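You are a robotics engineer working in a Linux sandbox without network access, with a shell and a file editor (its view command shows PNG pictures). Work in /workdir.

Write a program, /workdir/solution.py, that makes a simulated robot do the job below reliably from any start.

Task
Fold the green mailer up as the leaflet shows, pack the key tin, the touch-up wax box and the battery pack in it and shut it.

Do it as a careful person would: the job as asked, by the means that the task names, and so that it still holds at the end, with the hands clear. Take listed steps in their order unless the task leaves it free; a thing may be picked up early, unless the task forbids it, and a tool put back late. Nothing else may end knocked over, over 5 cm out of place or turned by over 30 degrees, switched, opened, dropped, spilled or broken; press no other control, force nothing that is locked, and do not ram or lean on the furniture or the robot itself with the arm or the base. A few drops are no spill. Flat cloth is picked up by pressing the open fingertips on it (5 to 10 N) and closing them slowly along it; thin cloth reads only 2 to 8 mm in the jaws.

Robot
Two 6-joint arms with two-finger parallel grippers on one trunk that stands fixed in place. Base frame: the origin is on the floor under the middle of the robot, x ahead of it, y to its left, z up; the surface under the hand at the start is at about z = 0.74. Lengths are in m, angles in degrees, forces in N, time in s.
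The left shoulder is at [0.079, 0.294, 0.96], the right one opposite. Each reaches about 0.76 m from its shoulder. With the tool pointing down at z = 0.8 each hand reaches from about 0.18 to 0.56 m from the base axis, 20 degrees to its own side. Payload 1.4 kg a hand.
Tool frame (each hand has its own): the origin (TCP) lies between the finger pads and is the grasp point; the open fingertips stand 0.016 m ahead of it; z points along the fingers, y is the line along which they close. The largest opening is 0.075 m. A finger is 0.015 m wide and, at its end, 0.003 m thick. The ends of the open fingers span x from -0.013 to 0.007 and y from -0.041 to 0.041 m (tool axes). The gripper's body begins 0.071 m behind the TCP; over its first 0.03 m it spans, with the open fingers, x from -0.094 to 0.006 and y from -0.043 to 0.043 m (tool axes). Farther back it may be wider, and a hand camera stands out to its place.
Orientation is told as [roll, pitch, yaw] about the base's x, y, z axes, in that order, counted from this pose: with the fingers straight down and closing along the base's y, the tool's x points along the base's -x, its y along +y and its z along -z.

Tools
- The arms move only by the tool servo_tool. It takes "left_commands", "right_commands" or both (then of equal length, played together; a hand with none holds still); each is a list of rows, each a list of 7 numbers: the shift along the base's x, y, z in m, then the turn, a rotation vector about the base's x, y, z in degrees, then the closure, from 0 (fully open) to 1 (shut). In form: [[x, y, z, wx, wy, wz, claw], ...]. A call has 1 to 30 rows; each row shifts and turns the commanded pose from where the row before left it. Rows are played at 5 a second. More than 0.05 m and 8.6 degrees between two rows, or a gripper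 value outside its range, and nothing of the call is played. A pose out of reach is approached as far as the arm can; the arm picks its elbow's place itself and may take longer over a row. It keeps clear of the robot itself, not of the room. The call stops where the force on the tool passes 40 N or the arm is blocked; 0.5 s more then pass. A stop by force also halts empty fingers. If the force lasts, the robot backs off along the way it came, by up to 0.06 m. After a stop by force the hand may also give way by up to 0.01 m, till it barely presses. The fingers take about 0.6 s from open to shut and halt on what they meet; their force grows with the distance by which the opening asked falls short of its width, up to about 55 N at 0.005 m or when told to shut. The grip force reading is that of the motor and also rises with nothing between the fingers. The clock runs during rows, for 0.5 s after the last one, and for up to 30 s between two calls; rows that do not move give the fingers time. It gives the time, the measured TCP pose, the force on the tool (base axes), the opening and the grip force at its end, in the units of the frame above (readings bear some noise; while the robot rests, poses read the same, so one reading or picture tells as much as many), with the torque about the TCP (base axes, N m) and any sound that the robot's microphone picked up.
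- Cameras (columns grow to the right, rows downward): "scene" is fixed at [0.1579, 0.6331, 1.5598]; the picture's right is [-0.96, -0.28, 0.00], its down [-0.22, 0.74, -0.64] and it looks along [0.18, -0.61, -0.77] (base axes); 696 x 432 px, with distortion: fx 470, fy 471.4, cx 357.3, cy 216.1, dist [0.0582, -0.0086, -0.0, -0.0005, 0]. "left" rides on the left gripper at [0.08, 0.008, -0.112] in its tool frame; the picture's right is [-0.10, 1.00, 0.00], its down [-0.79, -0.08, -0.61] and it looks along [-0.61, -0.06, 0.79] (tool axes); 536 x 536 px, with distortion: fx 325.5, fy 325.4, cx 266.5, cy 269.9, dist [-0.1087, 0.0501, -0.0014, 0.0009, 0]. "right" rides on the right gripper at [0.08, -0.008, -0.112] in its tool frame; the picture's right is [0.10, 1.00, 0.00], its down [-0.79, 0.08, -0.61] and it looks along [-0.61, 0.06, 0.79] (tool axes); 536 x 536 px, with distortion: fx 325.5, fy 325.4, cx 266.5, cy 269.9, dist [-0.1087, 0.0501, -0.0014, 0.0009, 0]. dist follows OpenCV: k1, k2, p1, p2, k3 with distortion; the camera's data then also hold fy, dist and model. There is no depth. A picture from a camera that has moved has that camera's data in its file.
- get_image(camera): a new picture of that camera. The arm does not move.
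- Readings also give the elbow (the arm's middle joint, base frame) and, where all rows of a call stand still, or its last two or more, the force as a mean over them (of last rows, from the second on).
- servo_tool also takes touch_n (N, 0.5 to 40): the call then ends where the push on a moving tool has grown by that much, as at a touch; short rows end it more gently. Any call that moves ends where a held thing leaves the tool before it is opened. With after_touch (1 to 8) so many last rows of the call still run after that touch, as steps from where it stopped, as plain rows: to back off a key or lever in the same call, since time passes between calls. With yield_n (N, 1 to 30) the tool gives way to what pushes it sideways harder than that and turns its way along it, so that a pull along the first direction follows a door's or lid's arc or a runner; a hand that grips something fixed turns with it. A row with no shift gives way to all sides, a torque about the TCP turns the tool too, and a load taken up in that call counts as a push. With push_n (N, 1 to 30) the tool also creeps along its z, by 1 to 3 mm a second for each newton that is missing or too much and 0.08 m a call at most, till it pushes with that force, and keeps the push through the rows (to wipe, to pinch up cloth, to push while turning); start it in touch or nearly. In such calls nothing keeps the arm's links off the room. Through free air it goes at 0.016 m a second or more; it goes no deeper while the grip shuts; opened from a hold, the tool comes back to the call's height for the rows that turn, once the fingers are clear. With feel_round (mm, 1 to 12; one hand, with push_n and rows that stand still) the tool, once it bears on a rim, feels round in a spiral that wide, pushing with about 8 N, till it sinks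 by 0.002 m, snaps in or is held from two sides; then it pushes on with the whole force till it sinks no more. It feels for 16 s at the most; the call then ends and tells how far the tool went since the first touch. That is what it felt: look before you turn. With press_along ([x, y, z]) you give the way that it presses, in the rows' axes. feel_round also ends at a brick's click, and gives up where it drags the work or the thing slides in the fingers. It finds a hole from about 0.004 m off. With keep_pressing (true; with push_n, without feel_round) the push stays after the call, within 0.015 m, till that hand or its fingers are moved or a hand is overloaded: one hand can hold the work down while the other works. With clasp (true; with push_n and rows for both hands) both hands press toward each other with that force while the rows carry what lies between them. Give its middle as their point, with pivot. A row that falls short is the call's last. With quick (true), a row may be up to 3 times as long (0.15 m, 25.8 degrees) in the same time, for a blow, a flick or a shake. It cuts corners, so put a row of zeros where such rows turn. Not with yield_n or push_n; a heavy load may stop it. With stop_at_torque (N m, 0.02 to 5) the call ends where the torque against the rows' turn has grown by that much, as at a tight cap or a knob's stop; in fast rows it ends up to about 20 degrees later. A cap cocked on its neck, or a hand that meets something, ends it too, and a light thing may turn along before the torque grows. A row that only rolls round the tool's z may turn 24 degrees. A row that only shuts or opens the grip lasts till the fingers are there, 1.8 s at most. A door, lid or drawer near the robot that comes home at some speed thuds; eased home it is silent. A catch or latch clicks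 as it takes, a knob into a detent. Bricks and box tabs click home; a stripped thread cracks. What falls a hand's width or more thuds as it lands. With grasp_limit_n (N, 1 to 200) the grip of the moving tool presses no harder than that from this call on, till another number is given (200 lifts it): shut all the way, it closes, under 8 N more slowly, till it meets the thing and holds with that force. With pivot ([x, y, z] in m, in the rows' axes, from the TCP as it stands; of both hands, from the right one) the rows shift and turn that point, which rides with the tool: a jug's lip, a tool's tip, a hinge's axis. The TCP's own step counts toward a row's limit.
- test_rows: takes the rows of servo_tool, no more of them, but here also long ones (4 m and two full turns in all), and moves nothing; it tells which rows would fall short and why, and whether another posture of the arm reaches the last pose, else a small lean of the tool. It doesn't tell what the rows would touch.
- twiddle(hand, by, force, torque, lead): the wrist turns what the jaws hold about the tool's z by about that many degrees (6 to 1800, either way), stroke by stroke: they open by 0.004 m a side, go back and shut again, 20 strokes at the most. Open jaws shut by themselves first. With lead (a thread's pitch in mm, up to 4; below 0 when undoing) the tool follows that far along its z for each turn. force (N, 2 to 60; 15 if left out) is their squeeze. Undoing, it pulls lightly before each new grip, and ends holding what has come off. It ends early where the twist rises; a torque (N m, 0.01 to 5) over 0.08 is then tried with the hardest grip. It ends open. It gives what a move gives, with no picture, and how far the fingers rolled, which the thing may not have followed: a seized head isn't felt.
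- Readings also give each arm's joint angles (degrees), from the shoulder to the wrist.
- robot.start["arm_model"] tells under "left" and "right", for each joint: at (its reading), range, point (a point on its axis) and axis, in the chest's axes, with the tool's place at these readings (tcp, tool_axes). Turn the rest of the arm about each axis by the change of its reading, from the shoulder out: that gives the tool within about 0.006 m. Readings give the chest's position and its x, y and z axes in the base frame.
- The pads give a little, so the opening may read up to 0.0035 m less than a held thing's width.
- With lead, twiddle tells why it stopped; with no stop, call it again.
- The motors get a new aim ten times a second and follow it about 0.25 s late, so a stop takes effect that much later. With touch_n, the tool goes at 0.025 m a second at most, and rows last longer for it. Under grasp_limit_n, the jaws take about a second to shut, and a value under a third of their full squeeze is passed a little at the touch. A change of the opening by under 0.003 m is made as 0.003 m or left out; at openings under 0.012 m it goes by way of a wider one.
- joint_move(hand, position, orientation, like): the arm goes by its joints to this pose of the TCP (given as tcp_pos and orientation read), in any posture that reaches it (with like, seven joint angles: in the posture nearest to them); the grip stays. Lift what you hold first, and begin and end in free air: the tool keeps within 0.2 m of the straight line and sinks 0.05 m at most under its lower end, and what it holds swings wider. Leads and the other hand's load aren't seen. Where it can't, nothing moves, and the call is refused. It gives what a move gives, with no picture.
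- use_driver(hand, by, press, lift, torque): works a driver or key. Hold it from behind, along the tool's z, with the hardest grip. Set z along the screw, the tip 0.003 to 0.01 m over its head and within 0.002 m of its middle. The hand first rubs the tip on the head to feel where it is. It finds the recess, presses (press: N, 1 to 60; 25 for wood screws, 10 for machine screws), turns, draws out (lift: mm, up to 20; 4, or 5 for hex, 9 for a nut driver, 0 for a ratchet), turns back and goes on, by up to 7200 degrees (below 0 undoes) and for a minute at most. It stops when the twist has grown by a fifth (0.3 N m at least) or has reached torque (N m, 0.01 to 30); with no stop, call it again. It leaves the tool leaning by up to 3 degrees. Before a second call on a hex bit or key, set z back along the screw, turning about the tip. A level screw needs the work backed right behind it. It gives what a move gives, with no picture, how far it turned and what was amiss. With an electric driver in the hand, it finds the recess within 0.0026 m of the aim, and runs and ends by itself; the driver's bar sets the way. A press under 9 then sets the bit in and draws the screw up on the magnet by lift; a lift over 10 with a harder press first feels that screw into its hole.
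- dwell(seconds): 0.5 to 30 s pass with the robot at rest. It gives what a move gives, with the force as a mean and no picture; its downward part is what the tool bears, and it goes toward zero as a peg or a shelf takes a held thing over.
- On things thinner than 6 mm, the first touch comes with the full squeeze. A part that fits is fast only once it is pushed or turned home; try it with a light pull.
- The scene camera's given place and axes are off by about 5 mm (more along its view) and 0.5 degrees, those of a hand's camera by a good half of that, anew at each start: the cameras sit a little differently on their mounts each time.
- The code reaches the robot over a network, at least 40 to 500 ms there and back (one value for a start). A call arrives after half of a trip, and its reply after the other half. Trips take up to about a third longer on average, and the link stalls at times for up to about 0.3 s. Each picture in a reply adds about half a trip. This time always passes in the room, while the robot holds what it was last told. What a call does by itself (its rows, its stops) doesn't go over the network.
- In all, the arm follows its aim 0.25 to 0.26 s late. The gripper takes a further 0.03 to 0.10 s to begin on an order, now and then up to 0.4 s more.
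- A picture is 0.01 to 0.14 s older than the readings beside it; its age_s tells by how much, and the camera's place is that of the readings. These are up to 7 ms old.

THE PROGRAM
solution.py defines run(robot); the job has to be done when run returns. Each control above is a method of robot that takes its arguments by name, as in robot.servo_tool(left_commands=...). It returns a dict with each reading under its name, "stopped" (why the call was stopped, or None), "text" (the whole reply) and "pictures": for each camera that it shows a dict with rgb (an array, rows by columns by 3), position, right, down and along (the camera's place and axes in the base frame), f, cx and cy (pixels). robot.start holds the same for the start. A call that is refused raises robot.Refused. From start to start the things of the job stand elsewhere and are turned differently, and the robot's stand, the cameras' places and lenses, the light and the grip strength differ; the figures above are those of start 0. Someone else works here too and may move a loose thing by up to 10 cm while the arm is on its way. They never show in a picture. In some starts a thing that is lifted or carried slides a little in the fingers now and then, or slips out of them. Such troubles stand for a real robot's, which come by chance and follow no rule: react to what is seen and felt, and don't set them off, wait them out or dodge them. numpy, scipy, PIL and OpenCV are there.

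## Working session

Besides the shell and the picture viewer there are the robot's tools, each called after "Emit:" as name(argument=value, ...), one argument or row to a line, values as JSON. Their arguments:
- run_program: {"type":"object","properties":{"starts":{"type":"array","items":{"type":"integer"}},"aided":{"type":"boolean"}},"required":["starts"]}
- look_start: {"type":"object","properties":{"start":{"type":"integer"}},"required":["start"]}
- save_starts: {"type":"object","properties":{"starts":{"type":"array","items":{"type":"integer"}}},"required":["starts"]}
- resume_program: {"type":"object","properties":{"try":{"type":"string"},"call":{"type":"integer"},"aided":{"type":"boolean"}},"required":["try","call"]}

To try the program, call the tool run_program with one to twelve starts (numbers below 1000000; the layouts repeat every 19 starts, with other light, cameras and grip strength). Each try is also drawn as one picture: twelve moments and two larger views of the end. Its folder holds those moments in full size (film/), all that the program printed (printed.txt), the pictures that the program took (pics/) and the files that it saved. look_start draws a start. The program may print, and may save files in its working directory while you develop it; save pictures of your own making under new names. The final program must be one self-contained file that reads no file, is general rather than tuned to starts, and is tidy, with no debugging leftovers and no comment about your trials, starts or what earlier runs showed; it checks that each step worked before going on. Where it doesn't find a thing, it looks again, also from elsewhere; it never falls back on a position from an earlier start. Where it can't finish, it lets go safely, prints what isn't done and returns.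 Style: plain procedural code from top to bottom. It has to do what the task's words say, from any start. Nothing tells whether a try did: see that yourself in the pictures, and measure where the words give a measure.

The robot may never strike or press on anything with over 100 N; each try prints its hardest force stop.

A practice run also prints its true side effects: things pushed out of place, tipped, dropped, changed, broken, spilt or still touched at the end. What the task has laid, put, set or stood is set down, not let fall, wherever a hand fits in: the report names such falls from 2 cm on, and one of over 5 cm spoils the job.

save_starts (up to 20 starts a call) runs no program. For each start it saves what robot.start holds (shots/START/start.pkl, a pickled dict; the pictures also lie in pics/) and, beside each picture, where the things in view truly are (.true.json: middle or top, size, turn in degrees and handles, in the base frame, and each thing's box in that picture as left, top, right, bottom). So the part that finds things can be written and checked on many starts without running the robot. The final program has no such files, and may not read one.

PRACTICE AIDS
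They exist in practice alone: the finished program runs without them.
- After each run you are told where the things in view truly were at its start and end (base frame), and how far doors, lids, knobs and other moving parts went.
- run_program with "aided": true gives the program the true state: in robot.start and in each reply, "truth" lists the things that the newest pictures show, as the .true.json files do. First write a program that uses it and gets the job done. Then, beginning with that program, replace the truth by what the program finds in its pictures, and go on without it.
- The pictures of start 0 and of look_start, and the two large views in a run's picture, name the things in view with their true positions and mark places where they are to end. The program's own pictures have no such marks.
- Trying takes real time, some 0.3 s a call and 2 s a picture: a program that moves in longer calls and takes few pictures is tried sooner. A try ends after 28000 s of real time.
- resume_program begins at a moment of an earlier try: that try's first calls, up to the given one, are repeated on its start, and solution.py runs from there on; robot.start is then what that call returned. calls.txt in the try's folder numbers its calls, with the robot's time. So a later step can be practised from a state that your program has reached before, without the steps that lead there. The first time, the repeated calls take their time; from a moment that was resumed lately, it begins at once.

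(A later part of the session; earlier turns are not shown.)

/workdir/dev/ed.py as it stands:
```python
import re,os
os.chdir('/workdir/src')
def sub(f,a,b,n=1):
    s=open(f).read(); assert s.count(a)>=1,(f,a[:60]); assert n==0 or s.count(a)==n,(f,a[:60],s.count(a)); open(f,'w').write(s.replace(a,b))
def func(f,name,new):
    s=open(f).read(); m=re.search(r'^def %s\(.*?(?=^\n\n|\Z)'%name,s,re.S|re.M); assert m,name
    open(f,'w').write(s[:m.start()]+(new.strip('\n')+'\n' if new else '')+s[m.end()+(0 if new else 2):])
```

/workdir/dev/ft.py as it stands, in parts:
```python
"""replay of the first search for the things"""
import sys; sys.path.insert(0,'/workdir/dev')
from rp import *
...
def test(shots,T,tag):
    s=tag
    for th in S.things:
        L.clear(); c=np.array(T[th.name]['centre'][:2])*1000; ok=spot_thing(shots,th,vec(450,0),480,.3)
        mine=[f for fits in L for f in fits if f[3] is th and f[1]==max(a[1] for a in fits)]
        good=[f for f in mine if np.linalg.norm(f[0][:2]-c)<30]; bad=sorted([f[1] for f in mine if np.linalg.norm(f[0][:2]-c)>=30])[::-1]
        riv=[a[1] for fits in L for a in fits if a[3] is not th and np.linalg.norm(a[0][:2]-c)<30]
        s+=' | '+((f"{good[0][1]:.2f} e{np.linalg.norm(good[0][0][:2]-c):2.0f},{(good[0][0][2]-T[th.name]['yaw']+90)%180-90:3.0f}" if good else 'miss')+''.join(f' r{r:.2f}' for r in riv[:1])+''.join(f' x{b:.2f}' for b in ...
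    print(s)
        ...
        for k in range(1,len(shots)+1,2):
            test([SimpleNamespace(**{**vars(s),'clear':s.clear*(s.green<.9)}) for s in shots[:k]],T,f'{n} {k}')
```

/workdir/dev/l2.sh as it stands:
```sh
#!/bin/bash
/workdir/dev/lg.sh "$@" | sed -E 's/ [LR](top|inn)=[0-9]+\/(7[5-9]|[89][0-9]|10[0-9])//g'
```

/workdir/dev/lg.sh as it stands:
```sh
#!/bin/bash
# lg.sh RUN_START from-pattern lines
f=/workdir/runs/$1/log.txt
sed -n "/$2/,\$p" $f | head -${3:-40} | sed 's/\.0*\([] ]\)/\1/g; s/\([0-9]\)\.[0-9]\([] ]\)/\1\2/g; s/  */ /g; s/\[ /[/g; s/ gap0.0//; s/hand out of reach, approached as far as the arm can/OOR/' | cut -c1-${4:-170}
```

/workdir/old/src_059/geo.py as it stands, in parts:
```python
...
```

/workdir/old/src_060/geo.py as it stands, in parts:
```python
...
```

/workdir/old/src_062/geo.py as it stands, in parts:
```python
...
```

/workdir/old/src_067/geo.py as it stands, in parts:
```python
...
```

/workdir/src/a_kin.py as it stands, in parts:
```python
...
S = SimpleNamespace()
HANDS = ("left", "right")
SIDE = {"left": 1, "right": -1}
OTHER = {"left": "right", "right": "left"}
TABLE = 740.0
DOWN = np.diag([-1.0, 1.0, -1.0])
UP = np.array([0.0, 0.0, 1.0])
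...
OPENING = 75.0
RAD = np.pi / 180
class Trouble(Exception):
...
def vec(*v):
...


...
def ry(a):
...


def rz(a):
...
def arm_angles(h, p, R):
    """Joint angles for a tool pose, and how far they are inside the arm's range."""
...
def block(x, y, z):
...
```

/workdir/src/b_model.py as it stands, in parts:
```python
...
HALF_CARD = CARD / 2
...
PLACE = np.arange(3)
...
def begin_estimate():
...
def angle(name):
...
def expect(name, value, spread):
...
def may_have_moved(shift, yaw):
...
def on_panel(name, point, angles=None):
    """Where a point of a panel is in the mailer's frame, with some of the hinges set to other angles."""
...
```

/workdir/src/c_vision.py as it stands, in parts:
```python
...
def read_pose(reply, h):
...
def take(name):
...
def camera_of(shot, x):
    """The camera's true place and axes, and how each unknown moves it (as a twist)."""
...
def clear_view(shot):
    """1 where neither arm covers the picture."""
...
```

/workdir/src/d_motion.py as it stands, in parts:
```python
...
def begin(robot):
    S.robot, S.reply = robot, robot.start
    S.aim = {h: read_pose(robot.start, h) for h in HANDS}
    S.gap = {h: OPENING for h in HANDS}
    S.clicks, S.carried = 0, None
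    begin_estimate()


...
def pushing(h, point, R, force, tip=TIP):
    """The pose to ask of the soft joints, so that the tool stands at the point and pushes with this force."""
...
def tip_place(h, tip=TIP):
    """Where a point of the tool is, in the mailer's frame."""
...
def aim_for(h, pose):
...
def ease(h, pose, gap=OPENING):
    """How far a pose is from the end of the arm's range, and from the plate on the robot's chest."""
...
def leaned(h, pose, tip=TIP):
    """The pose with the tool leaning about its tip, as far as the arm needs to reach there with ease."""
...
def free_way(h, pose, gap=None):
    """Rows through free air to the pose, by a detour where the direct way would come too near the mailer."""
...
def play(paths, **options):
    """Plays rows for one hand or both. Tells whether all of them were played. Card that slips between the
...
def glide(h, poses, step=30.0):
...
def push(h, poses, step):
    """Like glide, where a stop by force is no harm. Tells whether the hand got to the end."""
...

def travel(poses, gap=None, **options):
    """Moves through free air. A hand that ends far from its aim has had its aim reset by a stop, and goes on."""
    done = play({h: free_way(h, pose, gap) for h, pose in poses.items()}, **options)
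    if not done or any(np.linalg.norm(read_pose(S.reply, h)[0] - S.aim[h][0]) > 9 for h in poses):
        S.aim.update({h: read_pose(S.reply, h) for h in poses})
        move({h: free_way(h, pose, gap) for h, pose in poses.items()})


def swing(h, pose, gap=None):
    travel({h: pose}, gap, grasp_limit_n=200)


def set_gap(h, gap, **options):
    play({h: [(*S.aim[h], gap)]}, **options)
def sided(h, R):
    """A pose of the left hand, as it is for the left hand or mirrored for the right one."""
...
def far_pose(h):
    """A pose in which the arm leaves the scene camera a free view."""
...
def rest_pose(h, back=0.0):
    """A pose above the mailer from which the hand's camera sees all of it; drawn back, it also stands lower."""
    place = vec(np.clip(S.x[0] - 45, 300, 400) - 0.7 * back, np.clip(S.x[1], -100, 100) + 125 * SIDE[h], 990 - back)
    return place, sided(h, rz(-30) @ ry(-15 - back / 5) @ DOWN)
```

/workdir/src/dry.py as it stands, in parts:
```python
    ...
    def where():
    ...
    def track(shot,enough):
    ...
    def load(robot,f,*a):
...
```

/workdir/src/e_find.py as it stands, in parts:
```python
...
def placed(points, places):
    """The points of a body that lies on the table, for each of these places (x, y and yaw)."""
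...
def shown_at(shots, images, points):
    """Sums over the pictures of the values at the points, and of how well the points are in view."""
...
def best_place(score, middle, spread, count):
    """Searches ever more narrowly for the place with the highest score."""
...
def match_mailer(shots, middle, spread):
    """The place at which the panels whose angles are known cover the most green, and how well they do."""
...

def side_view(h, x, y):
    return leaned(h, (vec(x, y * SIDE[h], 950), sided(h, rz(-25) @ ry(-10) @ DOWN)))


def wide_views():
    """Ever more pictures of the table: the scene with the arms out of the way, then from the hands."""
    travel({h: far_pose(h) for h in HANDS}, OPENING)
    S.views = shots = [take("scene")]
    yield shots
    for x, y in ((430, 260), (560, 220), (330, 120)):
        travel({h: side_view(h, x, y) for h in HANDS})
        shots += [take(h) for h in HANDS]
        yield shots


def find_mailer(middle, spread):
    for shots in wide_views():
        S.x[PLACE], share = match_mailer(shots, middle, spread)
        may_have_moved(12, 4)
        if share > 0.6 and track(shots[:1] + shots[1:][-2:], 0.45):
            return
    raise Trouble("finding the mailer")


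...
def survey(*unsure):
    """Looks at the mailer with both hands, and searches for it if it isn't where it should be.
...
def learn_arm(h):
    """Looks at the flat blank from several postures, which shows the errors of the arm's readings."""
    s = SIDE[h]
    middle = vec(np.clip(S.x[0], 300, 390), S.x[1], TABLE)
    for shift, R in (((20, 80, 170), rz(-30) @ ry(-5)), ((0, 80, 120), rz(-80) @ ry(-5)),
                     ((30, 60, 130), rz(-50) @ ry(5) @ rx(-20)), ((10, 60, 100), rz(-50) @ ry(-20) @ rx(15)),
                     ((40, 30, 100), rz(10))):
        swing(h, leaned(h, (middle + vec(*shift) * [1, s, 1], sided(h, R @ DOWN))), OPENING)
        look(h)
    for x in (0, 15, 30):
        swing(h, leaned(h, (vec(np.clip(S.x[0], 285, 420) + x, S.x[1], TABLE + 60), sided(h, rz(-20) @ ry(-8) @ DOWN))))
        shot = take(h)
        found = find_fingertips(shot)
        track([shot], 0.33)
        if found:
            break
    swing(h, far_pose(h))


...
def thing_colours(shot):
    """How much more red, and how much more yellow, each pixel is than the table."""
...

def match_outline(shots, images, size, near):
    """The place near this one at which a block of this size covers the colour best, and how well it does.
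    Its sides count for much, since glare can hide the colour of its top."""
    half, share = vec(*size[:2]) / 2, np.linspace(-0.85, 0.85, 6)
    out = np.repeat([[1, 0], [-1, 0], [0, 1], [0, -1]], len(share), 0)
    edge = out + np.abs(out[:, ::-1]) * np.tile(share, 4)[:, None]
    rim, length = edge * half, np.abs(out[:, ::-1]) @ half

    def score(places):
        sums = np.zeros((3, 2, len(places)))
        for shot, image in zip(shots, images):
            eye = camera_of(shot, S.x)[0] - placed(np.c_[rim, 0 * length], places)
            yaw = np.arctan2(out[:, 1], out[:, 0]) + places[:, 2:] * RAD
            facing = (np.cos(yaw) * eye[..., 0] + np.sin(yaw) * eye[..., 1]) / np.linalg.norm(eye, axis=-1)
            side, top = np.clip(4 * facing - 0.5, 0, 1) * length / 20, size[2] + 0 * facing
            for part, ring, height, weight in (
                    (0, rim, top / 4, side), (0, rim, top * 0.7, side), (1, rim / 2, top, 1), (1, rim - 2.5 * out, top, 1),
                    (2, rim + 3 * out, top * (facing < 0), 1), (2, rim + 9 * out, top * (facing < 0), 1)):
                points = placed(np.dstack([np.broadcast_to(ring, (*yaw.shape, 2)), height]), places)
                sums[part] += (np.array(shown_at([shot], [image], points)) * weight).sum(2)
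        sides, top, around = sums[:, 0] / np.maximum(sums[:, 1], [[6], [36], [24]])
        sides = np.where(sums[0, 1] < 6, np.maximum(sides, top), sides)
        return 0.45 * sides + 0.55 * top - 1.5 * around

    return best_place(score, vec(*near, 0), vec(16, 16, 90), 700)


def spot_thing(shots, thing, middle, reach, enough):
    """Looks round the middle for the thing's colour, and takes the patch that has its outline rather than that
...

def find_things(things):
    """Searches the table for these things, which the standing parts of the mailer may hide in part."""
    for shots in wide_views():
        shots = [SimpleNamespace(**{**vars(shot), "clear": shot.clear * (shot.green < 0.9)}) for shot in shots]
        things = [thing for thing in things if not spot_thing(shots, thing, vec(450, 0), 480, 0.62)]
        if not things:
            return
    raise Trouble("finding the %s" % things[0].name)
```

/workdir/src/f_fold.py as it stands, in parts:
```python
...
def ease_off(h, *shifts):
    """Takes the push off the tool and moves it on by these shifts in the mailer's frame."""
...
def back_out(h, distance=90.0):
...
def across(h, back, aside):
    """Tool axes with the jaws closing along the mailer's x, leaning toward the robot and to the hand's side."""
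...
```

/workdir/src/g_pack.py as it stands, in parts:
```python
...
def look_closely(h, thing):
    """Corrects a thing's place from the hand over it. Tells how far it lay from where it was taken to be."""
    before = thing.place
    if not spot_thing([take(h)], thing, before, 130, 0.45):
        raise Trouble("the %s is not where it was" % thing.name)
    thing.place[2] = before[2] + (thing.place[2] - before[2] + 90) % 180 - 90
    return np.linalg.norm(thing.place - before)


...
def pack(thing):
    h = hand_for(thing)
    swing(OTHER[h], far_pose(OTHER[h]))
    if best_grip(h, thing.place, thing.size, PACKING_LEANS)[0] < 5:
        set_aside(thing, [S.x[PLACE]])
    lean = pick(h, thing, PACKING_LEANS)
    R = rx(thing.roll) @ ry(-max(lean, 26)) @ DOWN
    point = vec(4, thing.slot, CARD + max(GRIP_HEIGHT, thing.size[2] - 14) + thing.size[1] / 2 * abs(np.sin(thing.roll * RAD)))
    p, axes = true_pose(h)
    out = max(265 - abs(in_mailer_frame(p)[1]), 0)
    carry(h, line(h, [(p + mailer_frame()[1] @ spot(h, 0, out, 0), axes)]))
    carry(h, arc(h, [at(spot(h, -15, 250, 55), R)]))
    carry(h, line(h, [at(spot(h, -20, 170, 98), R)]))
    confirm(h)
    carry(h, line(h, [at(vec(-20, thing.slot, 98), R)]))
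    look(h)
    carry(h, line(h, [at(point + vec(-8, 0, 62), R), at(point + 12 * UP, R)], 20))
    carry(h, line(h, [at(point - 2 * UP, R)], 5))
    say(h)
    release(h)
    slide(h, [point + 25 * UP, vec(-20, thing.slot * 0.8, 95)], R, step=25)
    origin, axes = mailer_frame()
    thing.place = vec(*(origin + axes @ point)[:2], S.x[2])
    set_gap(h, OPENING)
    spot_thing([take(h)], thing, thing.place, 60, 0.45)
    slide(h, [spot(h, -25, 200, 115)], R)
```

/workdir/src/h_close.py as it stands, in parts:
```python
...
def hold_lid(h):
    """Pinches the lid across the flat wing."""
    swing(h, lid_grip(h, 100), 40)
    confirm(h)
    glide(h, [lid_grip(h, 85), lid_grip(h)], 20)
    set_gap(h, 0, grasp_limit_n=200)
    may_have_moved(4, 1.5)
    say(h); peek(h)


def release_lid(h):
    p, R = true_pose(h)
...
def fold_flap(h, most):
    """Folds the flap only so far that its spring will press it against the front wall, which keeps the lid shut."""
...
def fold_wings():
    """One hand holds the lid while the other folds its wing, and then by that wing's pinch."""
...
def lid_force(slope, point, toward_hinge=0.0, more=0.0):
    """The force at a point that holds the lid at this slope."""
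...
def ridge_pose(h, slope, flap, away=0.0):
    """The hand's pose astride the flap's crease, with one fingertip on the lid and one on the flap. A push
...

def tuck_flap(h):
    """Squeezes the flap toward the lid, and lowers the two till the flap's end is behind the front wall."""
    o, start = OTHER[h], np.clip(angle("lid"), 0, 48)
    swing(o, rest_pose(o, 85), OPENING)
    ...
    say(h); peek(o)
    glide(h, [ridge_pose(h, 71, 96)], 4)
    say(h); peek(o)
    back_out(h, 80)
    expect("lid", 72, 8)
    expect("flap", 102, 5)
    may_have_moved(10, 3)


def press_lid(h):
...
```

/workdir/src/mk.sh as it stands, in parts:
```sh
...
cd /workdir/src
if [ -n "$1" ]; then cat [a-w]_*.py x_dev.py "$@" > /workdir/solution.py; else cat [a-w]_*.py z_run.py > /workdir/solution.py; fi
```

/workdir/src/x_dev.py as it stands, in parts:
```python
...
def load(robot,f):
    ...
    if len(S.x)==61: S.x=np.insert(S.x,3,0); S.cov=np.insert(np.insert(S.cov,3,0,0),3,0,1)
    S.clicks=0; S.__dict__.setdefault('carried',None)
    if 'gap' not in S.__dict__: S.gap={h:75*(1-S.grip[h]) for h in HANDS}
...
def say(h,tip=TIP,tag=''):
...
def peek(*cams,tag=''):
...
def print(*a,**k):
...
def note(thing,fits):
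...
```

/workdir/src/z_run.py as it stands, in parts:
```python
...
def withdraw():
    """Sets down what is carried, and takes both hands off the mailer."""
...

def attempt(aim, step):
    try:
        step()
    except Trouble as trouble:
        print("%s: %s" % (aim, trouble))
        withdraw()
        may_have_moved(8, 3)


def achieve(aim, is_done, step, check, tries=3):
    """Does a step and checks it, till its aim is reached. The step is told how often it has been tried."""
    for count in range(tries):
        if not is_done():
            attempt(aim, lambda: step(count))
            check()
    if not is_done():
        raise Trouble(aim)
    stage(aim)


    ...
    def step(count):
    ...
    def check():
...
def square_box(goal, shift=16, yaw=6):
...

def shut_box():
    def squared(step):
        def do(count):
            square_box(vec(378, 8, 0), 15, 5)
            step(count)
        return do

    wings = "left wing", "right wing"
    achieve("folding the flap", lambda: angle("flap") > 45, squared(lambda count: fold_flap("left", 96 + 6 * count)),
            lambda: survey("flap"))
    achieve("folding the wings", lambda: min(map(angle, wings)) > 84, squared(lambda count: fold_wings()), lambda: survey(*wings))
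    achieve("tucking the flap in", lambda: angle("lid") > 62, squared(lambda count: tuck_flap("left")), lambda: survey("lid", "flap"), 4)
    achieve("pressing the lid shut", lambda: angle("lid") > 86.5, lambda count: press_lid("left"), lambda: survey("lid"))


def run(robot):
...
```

```bash
cd /workdir; cat src/dry.py; cat src/dall.sh; cat src/dry_hooks.py
```

```text
"""kinematic dry run of solution.py with clearance log.  dry.py START [-c] [-v]"""
import sys,pickle,json,os,runpy,io,contextlib,traceback,numpy as np
from scipy.spatial import cKDTree,ConvexHull
from scipy.spatial.transform import Rotation
LOW={}
def main(n,coll,verbose):
    os.makedirs('/tmp/dry',exist_ok=True); os.chdir('/tmp/dry')
    g=runpy.run_path('/workdir/solution.py')['run'].__globals__; S=g['S']; H=g['HANDS']; g['DEV'].pics=False; g['DEV'].dry=True
    st=pickle.load(open(f'/workdir/shots/{n}/start.pkl','rb')); T={}
    for c in ['scene','left','right']:
        for t in json.load(open(f'/workdir/shots/{n}/pics/000_{c}.true.json'))['things']: T[t['name']]=t
    g['DEV'].T=T; m=T['green mailer']; log={}; snaps={}
    def bx(x,y,z,d=9):
        G=np.stack(np.meshgrid(*[np.linspace(a,b,max(2,int(abs(b-a)/d)+1)) for a,b in (x,y,z)],indexing='ij'),-1)
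        k=np.ones(G.shape[:3],bool); k[1:-1,1:-1,1:-1]=False; return G[k]
    def local(h,gap):
        out={}
        for s,nm in((1,'f+'),(-1,'f-')):
            P=[]
            for z in np.r_[np.arange(16,-20,-3.),np.arange(-20,-72,-5.)]:
                x0=np.interp(-z,[-16,40,66],[-6,-50,-94]); t=np.interp(-z,[-16,0,45,66],[2.5,6,22,22])
                for x in np.linspace(x0,6,max(3,int((6-x0)/7))): P+=[(x,s*gap/2,z),(x,s*(gap/2+t*np.interp(x,[-94,-20],[.5,1])),z)]
            out[nm]=np.array(P)
        a=np.radians(np.arange(0,360,20)); s=g['SIDE'][h]
        out['body']=np.vstack([bx((-94,6),(-45,45),(-101,-71))]+[np.c_[-44+31*np.cos(a),31*np.sin(a),a*0+z] for z in range(-105,-200,-12)])
        out['cam']=np.vstack([bx((76,102),(-13+8*s,13+8*s),(-134,-108)),bx((-14,80),(-6,6),(-130,-118))])
        return out
    cache={}
    def cloud(h,p,R,gap):
        k=(h,round(gap/2)); cache.setdefault(k,None)
        if cache[k] is None: cache[k]=local(h,2*k[1])
        C={a:b@R.T+p for a,b in cache[k].items()}; q=g['arm_angles'](h,p,R)[0]; _,_,P,ax=g['arm_chain'](h,q); w=p-R@[44,0,166.3]; tb=g['tube']
        C['wrist']=np.vstack([tb(w-30*g['SIDE'][h]*ax[4],w+90*g['SIDE'][h]*ax[4],30),tb(w,P[3],34)]); C['fore']=np.vstack([tb(P[3],(P[2]+P[3])/2,38),tb(P[2],(P[2]+P[3])/2,40)]); return C
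    def pd(P,V):
        E=np.roll(V,-1,0)-V; d=P[:,None,:2]-V
        t=np.clip((d*E).sum(-1)/(E*E).sum(-1),0,1); e=np.linalg.norm(d-t[...,None]*E,axis=-1).min(1)
        z=np.abs(P[:,2])-1.4
        return np.where(g['inside'](P[:,:2],V),z,np.hypot(e,np.maximum(z,0)))
    def where():
        fs=[f for f in traceback.extract_stack() if f.filename.endswith('solution.py') and f.name not in('f','play','_play','move','push','travel','glide','swing','set_gap','run','<dictcomp>','slide','hop','press','hold')] or [f for f in traceback.extract_stack() if f.name=='run']
        return '>'.join(f.name for f in fs[:-1][-1:])+'>'+fs[-1].name+'['+fs[-1].line[:34]+']'
    class F:
        start=dict(st,truth=list(T.values())); t=0; calls=0; Refused=KeyboardInterrupt
        pose={h:g['read_pose'](st,h) for h in H}; gap={h:75. for h in H}
        def rep(s):
            r={k:v for k,v in st.items() if k!='pictures'}; r['time']=round(s.t,1); s.calls+=1; r['stopped']=None
            for h in H:
                p,R=s.pose[h]; low=min((p+R@[x,y*s.gap[h]/2,16])[2] for x in(-6,6) for y in(-1,1))
                r[h+'_tcp_pos']=list((p+[0,0,max(0,741.5-low)])/1000); r[h+'_orientation']=list(Rotation.from_matrix(R@g['DOWN']).as_euler('xyz',degrees=True)); r[h+'_finger_gap']=max(s.gap[h],2.5,S.carried.size[1] if getattr(S,'carried',0) else 0)/1000; r[h+'_contact_force']=[0,0,20*(low<747.5)]
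            return r
        def servo_tool(s,**k):
            rows={h:np.array(k[h+'_commands']) for h in H if h+'_commands' in k}; tag=where(); L=log.setdefault(tag,{})
            for i in range(len(next(iter(rows.values())))):
                s.t+=.2
                for h,a in rows.items():
                    assert len(a)<=30 and np.linalg.norm(a[i,:3])<.05 and np.linalg.norm(a[i,3:6])<8.6
                    p,R=s.pose[h]; s.pose[h]=p+a[i,:3]*1000,g['turn'](a[i,3:6])@R; s.gap[h]=75*(1-a[i,6])
                    sp=g['arm_angles'](h,*s.pose[h])[1]
                    if sp<4: L[h[0]+' range']=min(L.get(h[0]+' range',99),sp)
                if not coll: continue
                C={h:cloud(h,*s.pose[h],s.gap[h]) for h in H}; x=S.x.copy()
                for h in rows:
                    P=np.vstack(list(C[h].values())); P=P[P[:,2]<740+34]-[x[0],x[1],740]
                    if len(P): LOW.setdefault(tag,[]).append(P)
                for h in H:
                    near=[(np.linalg.norm(p-s.pose[h][0]),k) for k,(hh,p,a) in enumerate(g['DEV'].marks) if hh==h]
                    if near and min(near)[0]<10 and any(w in tag for w in('sweep','fold_front','fold_ears','press_ear','wrap','shut','lower')):
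                        for nm,v in g['DEV'].marks[min(near)[1]][2].items(): x[g['ANGLE'][nm]]=v
                Fr=g['panel_frames'](x)
                def put(k,d,lim):
                    if d<lim:
                        if d<L.get(k,99)-.5: snaps[tag+' '+k]=(C,Fr)
                        L[k]=min(L.get(k,99),d)
                d,j=cKDTree(np.vstack(list(C['left'].values()))).query(np.vstack(list(C['right'].values())),distance_upper_bound=40); i2=d.argmin()
                if d[i2]<32:
                    nm=lambda h,i:np.repeat(list(C[h]),[len(v) for v in C[h].values()])[i]
                    put(f"l.{nm('left',j[i2])}~r.{nm('right',i2)}",d[i2],32)
                for h in rows:
                    for k2,P in C[h].items():
                        put(f'{h[0]}.{k2}/plate',np.hypot(np.maximum(P[:,0]-165,0),np.maximum(np.maximum(P[:,2]-845,800-P[:,2]),0)).min(),16)
                        if k2[0]!='f' or k2=='fore': put(f'{h[0]}.{k2}/table',P[:,2].min()-740,22)
                        if coll>1 or k2 not in('f+','f-'):
                            for nm,V in zip(g['NAMES'],g['OUTLINES']):
                                t,R=Fr[nm]; Q=(P-t)@R; Q=Q[np.abs(Q[:,2])<12]
                                if len(Q): put(f'{h[0]}.{k2}/{g["short"](nm)}',pd(Q,V).min(),8 if k2 not in('f+','f-') else 3)
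            s.t+=.7; return s.rep()
        def dwell(s,seconds): s.t+=seconds; return s.rep()
        def get_image(s,camera): return {'pictures':{camera:st['pictures'][camera]},'time':s.t}
    g['DEV'].quiet=True
    def track(shot,enough):
        if S.cov[g['ANGLE']['lid'],g['ANGLE']['lid']]>900: S.x[g['ANGLE']['lid']]=g['angle']('lid')
        if S.cov[g['ANGLE']['front'],g['ANGLE']['front']]>900 and g['angle']('front')>60: S.x[:3]+=eval(os.environ.get('OFF','-25,-10,-12'))
        S.cov=np.eye(62)*.1
        S.found=np.full(17,50); S.shown=np.full(17,55); return .9
    g['track']=track; g['match_mailer']=lambda *a:(np.array([m['centre'][0]*1000,m['centre'][1]*1000,m['yaw']+90]),1); g['find_fingertips']=lambda s:True; g['peek']=lambda *a,**k:None
    def spot_thing(shots,thing,*a):
        if thing.place is None: t=T[thing.name]; thing.place=np.array([t['centre'][0]*1000,t['centre'][1]*1000,t['yaw']])
        else: thing.place=thing.place.copy()
        return True
    g['spot_thing']=spot_thing
    ld=g['load']
    def load(robot,f,*a):
        ld(robot,f,*a); F.pose=dict(S.aim); F.gap=dict(S.gap); S.x[20:]=0; S.reply=robot.rep()
    g['load']=load
    if os.path.exists('/workdir/src/dry_hooks.py'): exec(open('/workdir/src/dry_hooks.py').read(),g)
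    f=F(); buf=io.StringIO()
    try:
        with contextlib.redirect_stdout(buf): g['run'](f)
        print(n,'dry ok',round(f.t),f.calls)
    except Exception as e:
        tb=traceback.extract_tb(e.__traceback__); print(n,repr(e),[(x.name,x.lineno) for x in tb if x.filename.endswith('solution.py')],tb[-1].line[:100])
    if verbose: print(buf.getvalue())
    else: print(''.join(l+'\n' for l in buf.getvalue().splitlines() if 'ot done' in l or ': ' in l or 'DRY' in l),end='')
    for tag,L in log.items():
        if L: print('  ',tag,' '.join(f'{k}:{v:.0f}' for k,v in L.items()))
    if '-l' in sys.argv:
        np.save('/tmp/low.npy',np.vstack([p for P in LOW.values() for p in P]))
        for tag,P in LOW.items():
            P=np.vstack(P); P=P[np.abs(P[:,1])>140]
            if len(P): print('LOW',tag,P.min(0).round(),P.max(0).round())
    want=[x[2:] for x in sys.argv if x.startswith('-p')]
    if want:
        import cv2,re; rows=[]
        for w in want:
            k=[k for k in snaps if re.search(w,k)][0]; C,Fr=snaps[k]; o,A=g['mailer_frame'](); views=[]
            for ax,c in (((1,0),(0,-10)),((0,2),(-10,140)),((1,2),(0,140))):
                im=np.full((330,480,3),255,np.uint8); sg=-1 if ax[0]==1 else 1
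                px=lambda P:np.rint(np.c_[240+sg*(((P-o)@A)[:,ax[0]]-c[0]),165-(((P-o)@A)[:,ax[1]]-c[1])]).astype(np.int32)
                for nm,V in zip(g['NAMES'],g['OUTLINES']): cv2.polylines(im,[px(Fr[nm][0]+V@Fr[nm][1][:,:2].T)],True,(0,150,0),1)
                for h in H:
                    for part,P in C[h].items():
                        for Q in ([P] if part not in('body','wrist') else [P[:-144],P[-144:]] if part=='body' else [P[:60],P[60:]]): cv2.polylines(im,[cv2.convexHull(px(Q))],True,(200,0,0) if h=='left' else (0,0,200),1)
                cv2.putText(im,k[-40:] if not views else 'XYZ'[ax[0]]+'XYZ'[ax[1]],(3,12),0,.45,(0,0,0)); views.append(im)
            rows.append(np.hstack(views))
        cv2.imwrite('/workdir/v/a.png',np.vstack(rows))
a=sys.argv[1:]
for n in (range(19) if a[0]=='all' else map(int,a[0].split(','))): main(n,2 if '-f' in a else '-c' in a,'-v' in a)
#!/bin/bash
( python3 dry.py 0,1,2,3,4,5,6,7,8,9 "$@" > /tmp/d1.txt 2>&1 & python3 dry.py 10,11,12,13,14,15,16,17,18 "$@" > /tmp/d2.txt 2>&1; wait )
cat /tmp/d1.txt /tmp/d2.txt | grep -v "^   " | cut -c1-200 | tr '\n' ';' | sed 's/;\([0-9][0-9]* \)/\n\1/g; s/DRY //g; s/\.//g; s/  */ /g; s/\[ /[/g; s/ dry ok//g; s/aside //g' | cut -c1-260; echo
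import sys as _sys
DEV.marks=[]
def pushing(h,point,R,force,tip=TIP):
    p=at(point,R,tip); L=_sys._getframe(1).f_locals; L2=_sys._getframe(2).f_locals; fn=_sys._getframe(1).f_code.co_qualname.split('.')[0]
    ang={'sweep_lid':lambda:{'back':L['a']},'fold_front':lambda:{'front':L['a']},'fold_ears':lambda:{L2['ear']:L['e']}}.get(fn)
    if 'angles' in L and isinstance(L['angles'],dict): DEV.marks.append((h,p[0],dict(L['angles'])))
    elif ang and np.linalg.norm(force)>0: DEV.marks.append((h,p[0],ang()))
    return p

if os.environ.get('SOFT'):
    def aim_for(h,pose):
        sp=arm_angles(h,*pose)[1]
        if sp<4:
            import traceback; k='>'.join(f.name for f in traceback.extract_stack() if f.filename.endswith('solution.py') and f.name not in('run','line','arc','glide','swing','slide'))+' '+h[0]
            DEV.reach[k]=min(DEV.reach.get(k,9),round(sp))
        return arm_pose(h,arm_angles(h,*pose)[0])
    DEV.reach={}
    import atexit; atexit.register(lambda:print('   REACH',DEV.reach))

_sa,_pc,_sb=set_aside,pull_closer,slide_blank
def set_aside(t,*a):
    p=t.place.copy(); _sa(t,*a); print('DRY aside',t.name[:3],p.round(),t.place.round())
def pull_closer(h,t):
    p=t.place.copy(); _pc(h,t); print('DRY pull',t.name[:3],p.round(),t.place.round())
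_ft=find_table
def find_table(shots): _ft(shots[-3:])
_say=say
def squeeze(h,force): set_gap(h,0); S.reply[h+'_finger_gap']=.009; S.clicks=2*(force<20 and 0)
_push=push
def push(h,poses,step):
    r=_push(h,poses,step)
    if _sys._getframe(1).f_code.co_name=='palm' and _sys._getframe(1).f_locals['force']>30: S.clicks=2
    return r
```

```bash
cd /workdir; cat > /tmp/t.py <<'E'
import sys; sys.path.insert(0,'/workdir/src')
from geo import *
import pickle,json
st=pickle.load(open('/workdir/shots/0/start.pkl','rb')); begin_estimate()
def cover(h,pose):
    p,R=pose; s=SIDE[h]; q={a:arm_angles(a,*(pose if a==h else far_pose(a)))[0] for a in HANDS}
    A=np.array([[-.1*s,1,0],[-.79,-.08*s,-.61],[-.61,-.06*s,.79]]).T
    sh=SimpleNamespace(name=h,lens=st['pictures'][h],place=p+R@[80,8*s,-112],axes=R@A,q=q,gap={a:75 for a in HANDS},green=np.zeros((536,536),np.float32))
    sh.clear=clear_view(sh); G=block(np.arange(240,721,20.),np.arange(-400,401,20.),(750,))
    ring=np.array([[np.cos(t),np.sin(t),0] for t in np.arange(8)*np.pi/4])*40
    P=G[:,None]+np.vstack([ring,[0,0,0]]); c=shown_at([sh],[sh.green],P)[1].min(1)>.5
    return (c&(np.linalg.norm(G-sh.place,axis=1)<520)).reshape(25,41)
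def view(h,x,y,yaw,pitch=10,z=950): return leaned(h,(vec(x,y*SIDE[h],z),sided(h,rz(yaw)@ry(-pitch)@DOWN)))
for views in ([(430,260,-25),(560,220,-25),(330,120,-25)],[(430,260,-25),(260,330,-10,0),(520,340,0),(330,120,-25),(560,130,0)],[(400,250,-10,5,980),(260,320,-10,0,980),(520,200,10,10,960),(300,110,-10,0,980)]):
    C=np.zeros((25,41),int)
    for k,v in list(enumerate(views))[::-1]:
        for h in HANDS: C[cover(h,view(h,*v))]=k+1
    print([round(ease('left',view('left',*v))) for v in views])
    for row in C[::-2]: print(''.join('.12345'[c] for c in row[::-1]))
E
python3 /tmp/t.py
```

```text
[23, 22, 27]
11222222222111122.......22111122222222211
111222222221111111.....111111122222222111
1111222222111111122222221111111222222.111
1111..32211111122222222222111111223..1111
11111131111111222222222222211111113111111
1111111111111.2222333322222.1111111111111
.1111111111111..111111111..1111111111111.
....111111111111111111111111111111111....
......33111111111111111111111111133......
........3331111113333333111111333........
...........3333333333333333333...........
...............33333333333...............
..................33333..................
[23, 19, 15, 27, 16]
11333335555111133355555333111155553333311
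11133335555111111135553111111155553333111
11113333351111111554545511111115333333111
11113333311111135444444453111111333331111
11111121111111..444444444..11111112111111
1111111111111....4444444....1111111111111
.1111111111111..111111111..1111111111111.
....111111111111111111111111111111111....
....2222111111111111111111111111122222...
...22222444111111222222211111144422222...
22222222...4422222244422222244...22222222
22222222222222222444444422222222222222222
2222222222222222..44444..2222222222222222
[13, 12, 16, 10]
.......333333...333333333...333333.......
3.....33111111133333333333111111133.....3
33333333111111133333333333111111133333333
33333333111111333333333333311111113333333
11332221111113333333433333331111112223311
1111212111111..44111111144..1111112121111
11111111111111141111111114111111111111111
11111111111111111111111111111111111111111
.111111111111111111111111111111111111111.
...22222111111111112221111111111122222...
22222222222442211222222211224422222222222
22222222222222222224442222222222222222222
22222222222222222444444422222222222222222
```

```bash
cd /workdir; rm -rf old/src_068; cp -r src old/src_068; cd src; python3 - <<'E'
import sys; sys.path.insert(0,'/workdir/dev')
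from ed import *
func('d_motion.py','travel','''def travel(poses, gap=None, **options):
    """Moves through free air. A hand that is stopped or falls short tries once more; if the other hand is in its
    way and idle, that one makes room first."""
    for near_enough in (9, 22):
        play({h: free_way(h, pose, gap) for h, pose in poses.items()}, **options)
        if all(np.linalg.norm(read_pose(S.reply, h)[0] - aim_for(h, pose)[0]) < near_enough for h, pose in poses.items()):
            return
        S.aim.update({h: read_pose(S.reply, h) for h in poses})
        for h in HANDS:
            if h not in poses and "other arm" in S.reply["text"] and S.gap[h] == OPENING and tip_place(h)[2] > 120:
                play({h: free_way(h, far_pose(h))})
    raise Trouble("a hand was stopped on its way")
''')
sub('d_motion.py','''    place = vec(np.clip(S.x[0] - 45, 300, 400) - 0.7 * back, np.clip(S.x[1], -100, 100) + 125 * SIDE[h], 990 - back)
    return place, sided''','''    x = max(np.clip(S.x[0] - 45, 300, 400) - 0.7 * back, 262)
    return vec(x, np.clip(S.x[1], -100, 100) + 125 * SIDE[h], 990 - back), sided''')
func('e_find.py','side_view','''def side_view(h, x, y, yaw, pitch):
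    return leaned(h, (vec(x, y * SIDE[h], 965), sided(h, rz(yaw) @ ry(-pitch) @ DOWN)))
''')
func('e_find.py','wide_views','''def wide_views():
    """Ever new pictures of the table: the scene with the arms out of the way, then from the hands."""
    travel({h: far_pose(h) for h in HANDS}, OPENING)
    S.views = [take("scene")]
    yield S.views[-1:]
    for view in ((430, 260, -25, 10), (270, 320, -10, 0), (520, 200, 10, 10), (310, 120, -15, 3), (560, 220, -25, 10)):
        travel({h: side_view(h, *view) for h in HANDS})
        S.views += [take(h) for h in HANDS]
        yield S.views[-2:]
''')
func('e_find.py','find_mailer','''def find_mailer(middle, spread):
    for shots in wide_views():
        S.x[PLACE], share = match_mailer(S.views, middle, spread)
        may_have_moved(12, 4)
        if share > 0.6 and track(S.views[:1] + S.views[1:][-2:], 0.45):
            return
    raise Trouble("finding the mailer")
''')
sub('e_find.py','for shots in wide_views():\n        S.x[PLACE], share','for _ in wide_views():\n        S.x[PLACE], share')
sub('e_find.py','''    middle = vec(np.clip(S.x[0], 300, 390), S.x[1], TABLE)
''','''    middle = vec(np.clip(S.x[0], 300, 390), S.x[1], TABLE)
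    swing(OTHER[h], far_pose(OTHER[h]))
''')
sub('e_find.py','''        if found:
            break
    swing(h, far_pose(h))
''','''        if found:
            break
''')
func('e_find.py','match_outline','''def match_outline(shot, image, size, middle):
    """The place near the middle at which a block of this size covers the colour best, and how well it does.
    Its sides count for much, since glare can hide the colour of its top."""
    half, share = vec(*size[:2]) / 2, np.linspace(-0.85, 0.85, 6)
    out = np.repeat([[1, 0], [-1, 0], [0, 1], [0, -1]], len(share), 0)
    edge = out + np.abs(out[:, ::-1]) * np.tile(share, 4)[:, None]
    rim, length, camera = edge * half, np.abs(out[:, ::-1]) @ half, camera_of(shot, S.x)

    def score(places):
        sums = np.zeros((3, 2, len(places)))
        eye = camera[0] - placed(np.c_[rim, 0 * length], places)
        yaw = np.arctan2(out[:, 1], out[:, 0]) + places[:, 2:] * RAD
        facing = (np.cos(yaw) * eye[..., 0] + np.sin(yaw) * eye[..., 1]) / np.linalg.norm(eye, axis=-1)
        side, top = np.clip(4 * facing - 0.5, 0, 1) * length / 20, size[2] + 0 * facing
        for part, ring, height, weight in (
                (0, rim, top / 4, side), (0, rim, top * 0.7, side), (1, rim / 2, top, 1), (1, rim - 2.5 * out, top, 1),
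                (2, rim + 3 * out, top * (facing < 0), 1), (2, rim + 9 * out, top * (facing < 0), 1)):
            points = placed(np.dstack([np.broadcast_to(ring, (*yaw.shape, 2)), height]), places)
            sums[part] += (np.array(shown_at([shot], [image], points)) * weight).sum(2)
        sides, top, around = sums[:, 0] / np.maximum(sums[:, 1], [[6], [36], [24]])
        sides = np.where(sums[0, 1] < 6, np.maximum(sides, top), sides)
        return 0.45 * sides + 0.55 * top - 1.5 * around

    return best_place(score, vec(*middle, 0), vec(16, 16, 90), 700)
''')
func('e_find.py','spot_thing','''def spot_thing(shot, thing, middle, reach, enough):
    """Looks round the middle for the thing's colour, and takes the patch that has its outline rather than that
    of another thing. Gives how well it matches, or 0 if none matches well enough."""
    image = thing_colours(shot)[thing.colour]
    grid = np.stack(np.meshgrid(*(np.arange(m - reach, m + reach + 1, 5.0) for m in middle[:2]), TABLE + 10), -1)[:, :, 0]
    colour = shown_at([shot], [image], grid)[0]
    patches = ndimage.gaussian_filter(colour, 2.5) - ndimage.gaussian_filter(colour, 7)
    patches *= (patches == ndimage.maximum_filter(patches, 7)) & (np.abs(grid[..., 0] - 470) < 290) & (np.abs(grid[..., 1]) < 480)
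    best = 0
    for i in np.argsort(-patches.ravel())[:min(4, (patches > 0.08).sum())]:
        fits = [(*match_outline(shot, image, size, grid.reshape(-1, 3)[i, :2]), size, other)
                for other in S.things if other.colour == thing.colour for size in other.ways_to_lie]
        place, score, size, which = max(fits, key=lambda fit: fit[1] - 0.004 * fit[2][2])
        note(thing, fits)
        if which is thing and score > max(best, enough):
            best, thing.place, thing.size = score, place, size
    return best
''')
func('e_find.py','find_things','''def find_things(things):
    """Searches the table till each of these things has shown clearly. The mailer may hide them in part."""
    best = np.full(len(things), 0.55)
    for shots in wide_views():
        for shot in shots:
            shot = SimpleNamespace(**{**vars(shot), "clear": shot.clear * (shot.green < 0.9)})
            best = np.maximum(best, [spot_thing(shot, thing, vec(450, 0), 480, score) for thing, score in zip(things, best)])
        if best.min() > 0.85:
            return
    if best.min() == 0.55:
        raise Trouble("finding the %s" % things[best.argmin()].name)
''')
sub('g_pack.py','spot_thing([take(h)], thing, before','spot_thing(take(h), thing, before')
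sub('g_pack.py','spot_thing([take(h)], thing, thing.place','spot_thing(take(h), thing, thing.place')
E
cd ..; sed -i 's/ok=spot_thing(shots,th,vec(450,0),480,.3)/ok=[spot_thing(a,th,vec(450,0),480,.3) for a in shots]/; s/good=\[f for f in mine if np.linalg.norm(f\[0\]\[:2\]-c)<30\]/good=sorted([f for f in mine if np.linalg.norm(f[0][:2]-c)<40],key=lambda f:-f[1])/; s/-c)>=30/-c)>=40/; s/-c)<30\]$/-c)<40]/; s/for s in shots\[:k\]/for s in shots[max(k-2,0):k]/' dev/ft.py; cd src; ./mk.sh z_run.py; cd ..; python3 dev/ft.py 115 116 118 120 122 125 126 129 131 132
```

```text
115 1 | 0.95 e15,  1 r0.60        | 0.92 e10, -0 r0.52        | 0.99 e 9,  2 x0.34       
116 1 | miss r0.17                | miss                      | miss                     
116 3 | miss                      | 0.89 e30, -6 r0.69        | miss                     
116 5 | miss x0.51                | miss                      | miss                     
116 7 | miss                      | 0.95 e28, -3 r0.59 x0.39  | miss                     
118 1 | miss                      | 0.92 e 6,  1 r0.55        | 0.55 e 8,  2             
118 3 | 1.00 e12,  2 r0.70        | 0.92 e 4,  2 r0.66        | 1.00 e 1, -3 x0.53       
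118 5 | miss x0.46                | 1.00 e 6,  1 r0.46        | 1.00 e 5,  2             
118 7 | 1.00 e 9,  0 r0.69        | 0.97 e 4,  0 r0.56        | 0.77 e 5, -1 x0.51       
120 1 | 0.97 e21, -1 r0.60        | 0.79 e19, -0 r0.72        | miss                     
120 3 | 0.81 e17,  1 r0.72 x0.45  | 0.86 e12,  2 r0.61        | 1.00 e13, -1             
122 1 | miss                      | 0.93 e12,  1 r0.55        | 0.92 e13,  0             
122 3 | 1.00 e10, -1 r0.72        | 0.97 e17, -1 r0.86        | 0.99 e14, -1             
125 1 | 0.99 e 6, -0 r0.60        | 0.92 e 9,  0 r0.55        | 0.95 e 8,  3             
126 1 | 0.94 e13, -2 r0.61        | 0.89 e14, -3 r0.60        | 0.96 e11,  1             
129 1 | 0.94 e 8,  1 r0.63        | 0.98 e 5, -0 r0.74        | miss                     
129 3 | 0.99 e12, -0 r0.72        | 0.96 e19, -3 r0.72        | 1.00 e 6, -2             
131 1 | miss                      | miss                      | miss                     
131 3 | 0.99 e 5, -1 r0.66        | 0.93 e10,  0 r0.65        | miss                     
131 5 | miss                      | 0.67 e38, 47 r0.63        | miss                     
131 7 | 0.99 e 5,  0 r0.72        | 0.99 e 6, -0 r0.59        | 0.94 e 3, -6             
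132 1 | miss                      | miss                      | miss                     
132 3 | 1.00 e17,  2 r0.72        | 0.97 e22,  3 r0.61 x0.54  | 1.00 e13,  3             
```

```bash
cd /workdir/src; python3 - <<'E'
import sys; sys.path.insert(0,'/workdir/dev')
from ed import *
func('z_run.py','attempt','''def attempt(aim, step):
    """Does a step, and takes the hands off if it runs into trouble. Tells whether it ran through."""
    try:
        step()
        return True
    except (Trouble, S.robot.Refused) as trouble:
        print("%s: %s" % (aim, trouble))
        withdraw()
        may_have_moved(8, 3)
        return False
''')
sub('z_run.py','''            attempt(aim, lambda: step(count))
            check()
''','''            attempt(aim, lambda: step(count))
            if not attempt(aim, check):
                check()
''')
func('z_run.py','shut_box','''def shut_box():
    def squared(step):
        def do(count):
            if angle("lid") < 18:
                square_box(vec(378, 8, 0), 15, 5)
            step(count)
        return do

    wings = "left wing", "right wing"
    achieve("folding the flap", lambda: angle("flap") > 45, squared(lambda count: fold_flap("left", 96 + 6 * count)),
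            lambda: survey("flap"))
    achieve("folding the wings", lambda: min(map(angle, wings)) > 84, squared(lambda count: fold_wings()), lambda: survey(*wings))
    achieve("tucking the flap in", lambda: angle("lid") > 62, squared(lambda count: tuck_flap("left")), lambda: survey("lid", "flap"), 4)
    achieve("pressing the lid shut", lambda: S.pressed_home and angle("lid") > 76, lambda count: press_lid("left"), lambda: survey("lid"))
''')
sub('d_motion.py','S.clicks, S.carried = 0, None','S.clicks, S.carried, S.pressed_home = 0, None, False')
sub('x_dev.py',"S.clicks=0; S.__dict__","S.clicks=0; S.pressed_home=False; S.__dict__")
sub('h_close.py','''def tuck_flap(h):''','''def follow_lid(h):
    """Pushes the lid on with the finger that lies on it, while the other one rises over the front wall."""
    def pose(slope, back, gap, more):
        point = on_panel("lid", vec(187, 0, -HALF_CARD), {"lid": slope})
        return (*pushing(h, point, across(h, back, 45), lid_force(slope, point, 0, more), vec(6, SIDE[h] * gap / 2, 16)), gap)

    for row in ((70, 12, 56, 3), (76, 2, 64, 5), (83, -4, 72, 8), (90, -6, 75, 10)):
        push(h, [pose(*row)], 5)
        say(h); peek(OTHER[h])
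    ease_off(h, 10 * UP, 70 * UP)


def tuck_flap(h):''')
sub('h_close.py','''    glide(h, [ridge_pose(h, 71, 96)], 4)
    say(h); peek(o)
    back_out(h, 80)
    expect("lid", 72, 8)
    expect("flap", 102, 5)
''','''    follow_lid(h)
    expect("lid", 86, 8)
    expect("flap", 92, 5)
''')
sub('h_close.py','''    say(h); peek(h)
    ease_off(h, 10 * UP, 70 * UP)
    expect("lid", 90, 2)''','''    say(h); peek(h)
    S.pressed_home = tip_place(h)[2] < 66
    ease_off(h, 10 * UP, 70 * UP)
    expect("lid", 90, 2)''')
E
cat e9.py; cat > e9.py <<'E'
def run(robot):
    load(robot,'068_start126/c491',491)
    try: shut_box(); print('SHUT')
    except Trouble as t: print('Not done',t); withdraw()
E
./mk.sh z_run.py e9.py; grep -n "710\.\|709\." ../runs/068_start126/calls.txt; python3 dry.py 12 -c | cut -c1-200
```

```text
def run(robot):
    load(robot,'063_start16/c448',448)
    try:
        square_box(vec(380,8,0))
        shut_lid('left'); survey('lid'); stage('lid')
        S.robot.dwell(seconds=20); peek('left','right')
        R=across('right',35,45)
        swing('left',far_pose('left'))
        swing('right', at(vec(-90,-20,45),R),0); glide('right',[at(vec(-45,-20,42),R)],10); peek('right'); S.robot.dwell(seconds=10); peek('right')
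    except Trouble as t: print('trouble',t)
489:489 710.2 s servo_tool
490:490 710.3 s get_image
491:491 710.4 s get_image
12 dry ok 69 41
Not done pressing the lid shut
   <lambda>>tuck_flap[glide(h, [ridge_pose(h, max(slope,] l.body/lid:-1 l.body/flap:-1 l.body/Lwin:6
   <lambda>>tuck_flap[glide(h, [ridge_pose(h, slope, 112] l.body/lid:3 l.body/flap:2
   tuck_flap>follow_lid[push(h, [pose(*row)], 5)] l.body/lid:-1 l.body/flap:-1
   follow_lid>ease_off[glide(h, [(p, R)] + [(p + mailer_f] l.body/lid:-0 l.body/flap:-1
```

Emit:
resume_program(
  try="068_start126",
  call=491,
  aided=true,
)

```text
start 126: the program ran to its end; ended at 764 s after 52 calls; force stops 1, the hardest at 40 N; side effects: none; picture: runs/069_start126/film.png
truly, at the start (base frame, m): green mailer middle [0.429, -0.018, 0.741], turned -75.0 degrees; key tin middle [0.425, 0.297, 0.748], turned 59.0 degrees; green mailer inside top [0.433, -0.017, 0.743], turned -75.0 degrees; touch-up wax box middle [0.636, -0.228, 0.748], turned 6.0 degrees; battery pack middle [0.34, -0.29, 0.749], turned -138.0 degrees; green mailer left front ear middle [0.311, 0.076, 0.741], turned to -0.0 degrees (shut 90.0, open 0.0); green mailer left wall top middle [0.385, 0.141, 0.741], turned to -0.0 degrees (shut 90.0, open 0.0); green mailer left inner wall middle [0.376, 0.174, 0.741], turned to 0.0 degrees (shut 90.0, open 0.0); green mailer left outer wall middle [0.395, 0.108, 0.741], turned to -0.0 degrees (shut 90.0, open 0.0); green mailer right front ear middle [0.375, -0.158, 0.741], turned to -0.0 degrees (shut 90.0, open 0.0); green mailer left back ear middle [0.483, 0.123, 0.741], turned to 0.0 degrees (shut 90.0, open 0.0); green mailer front wall middle [0.342, -0.042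, 0.741], turned to 0.0 degrees (shut 90.0, open 0.0); green mailer right outer wall middle [0.464, -0.143, 0.741], turned to 0.0 degrees (shut 90.0, open 0.0); green mailer right wall top middle [0.473, -0.177, 0.741], turned to 0.0 degrees (shut 90.0, open 0.0); green mailer right inner wall middle [0.482, -0.21, 0.741], turned to 0.0 degrees (shut 90.0, open 0.0); green mailer back wall middle [0.517, 0.006, 0.741], turned to 0.0 degrees (shut 90.0, open 0.0)
truly, at the end (base frame, m): green mailer middle [0.399, 0.012, 0.741], turned -93.0 degrees; green mailer left wall top middle [0.404, 0.107, 0.805], turned to 87.2 degrees (shut 90.0, open 0.0); green mailer right wall top middle [0.394, -0.083, 0.805], turned to 77.5 degrees (shut 90.0, open 0.0); green mailer left front ear middle [0.371, 0.109, 0.772], turned to 89.5 degrees (shut 90.0, open 0.0); green mailer left lid wing middle [0.404, 0.094, 0.779], turned to 103.0 degrees (shut 90.0, open 0.0); green mailer right lid wing middle [0.395, -0.071, 0.779], turned to 99.5 degrees (shut 90.0, open 0.0); green mailer left outer wall middle [0.404, 0.111, 0.773], turned to 89.6 degrees (shut 90.0, open 0.0); green mailer left inner wall middle [0.404, 0.104, 0.774], turned to 92.1 degrees (shut 90.0, open 0.0); green mailer right inner wall middle [0.394, -0.079, 0.775], turned to 101.7 degrees (shut 90.0, open 0.0); green mailer right outer wall middle [0.394, -0.086, 0.773], turned to 89.7 degrees (shut 90.0, open 0.0); green mailer lid middle [0.399, 0.012, 0.802], turned to 91.5 degrees (shut 90.0, open 0.0); green mailer front wall middle [0.339, 0.015, 0.773], turned to 89.3 degrees (shut 90.0, open 0.0); green mailer tuck flap middle [0.343, 0.015, 0.772], turned to 88.1 degrees (shut 90.0, open 0.0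); green mailer back wall middle [0.457, 0.009, 0.773], turned to 90.8 degrees (shut 90.0, open 0.0); hammer arrester middle [0.37, 0.514, 0.779], turned -90.0 degrees
truly, parts that move: green mailer left front ear turns from 90 (shut) to 0 (open) degrees: -0 at the start, -63.2 to 166.4 on the way, 89.5 at the end; green mailer left wall top turns from 90 (shut) to 0 (open) degrees: -0 at the start, -0.8 to 88.1 on the way, 87.2 at the end; green mailer left inner wall turns from 90 (shut) to 0 (open) degrees: 0 at the start, 0 to 135.3 on the way, 92.1 at the end; green mailer left outer wall turns from 90 (shut) to 0 (open) degrees: -0 at the start, -0.5 to 90.5 on the way, 89.6 at the end; green mailer right front ear turns from 90 (shut) to 0 (open) degrees: -0 at the start, -63.2 to 152.5 on the way, 89.5 at the end; green mailer left back ear turns from 90 (shut) to 0 (open) degrees: 0 at the start, -18.9 to 165.7 on the way, 89.5 at the end; green mailer front wall turns from 90 (shut) to 0 (open) degrees: 0 at the start, 0 to 156.8 on the way, 89.3 at the end; green mailer right outer wall turns from 90 (shut) to 0 (open) degrees: 0 at the start, -0.1 to 92.1 on the way, 89.7 at the end
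```

```bash
cd /workdir; dev/l2.sh 069_start126 "#" 60 200 | tail -n 26
```

```text
 l t726 aim[26 6 121] at[13 -5 138] F[-5 -2 11] gap49.9
 TRUE lid=19 yaw=-2
 l t727 aim[7 4 119] at[-1 -5 129] F[1 -1 8] gap49.9
 TRUE Lout=90 lid=30
 l t729 aim[-8 2 110] at[-12 -5 118] F[-1 1 8] gap49.9
 TRUE lid=40
 #2 r t729 136/189 d[8 -5 0] box[381 11 -2] T[392 9 -2] lid=40 flap=116
 l t733 aim[-32 3 73] at[-25 -4 80 ] F[0 -1 4] gap49.5
 TRUE Lfe=90 lid=70 flap=113 x=397 y=12
 l t735 aim[-58 10 65] at[-43 7 69] F[-1 0 3] gap55.8
 TRUE lid=86 flap=94 y=15
 l t736 aim[-64 13 64] at[-49 8 67] F[-1 0 3] gap64.4
 TRUE lid=91 flap=88
 l t737 aim[-68 17 58] at[-52 8 68] F[-4 6 21] gap71.8
 TRUE 
 !! 738 stopped in row 2 (left hand): the force on the tool passed its limit a {}
 l t738 aim[-50 4 71] at[-50 4 71] F[-0 3 7] gap74.5
 TRUE x=399 y=12
 #3 lrlr t745 590/768 d[-5 -4 0] box[385 14 -3] T[399 12 -3] lid=91 flap=86 Lfe=85/90 Rfe=84/90
== DONE tucking the flap in t 745 call 530
 #4 l t754 66/81 d[0 -1 -1] box[385 14 -3] T[399 12 -3] Lfe=85/90
 l t758 aim[-54 19 47] at[-46 13 55] F[-5 4 30]
 TRUE 
 #5 lrlr t764 450/640 d[-2 0 1] box[388 15 -3] T[399 12 -3] lid=92 Lfe=84/90 Rfe=83/90
== DONE pressing the lid shut t 764 call 543
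SHUT
```

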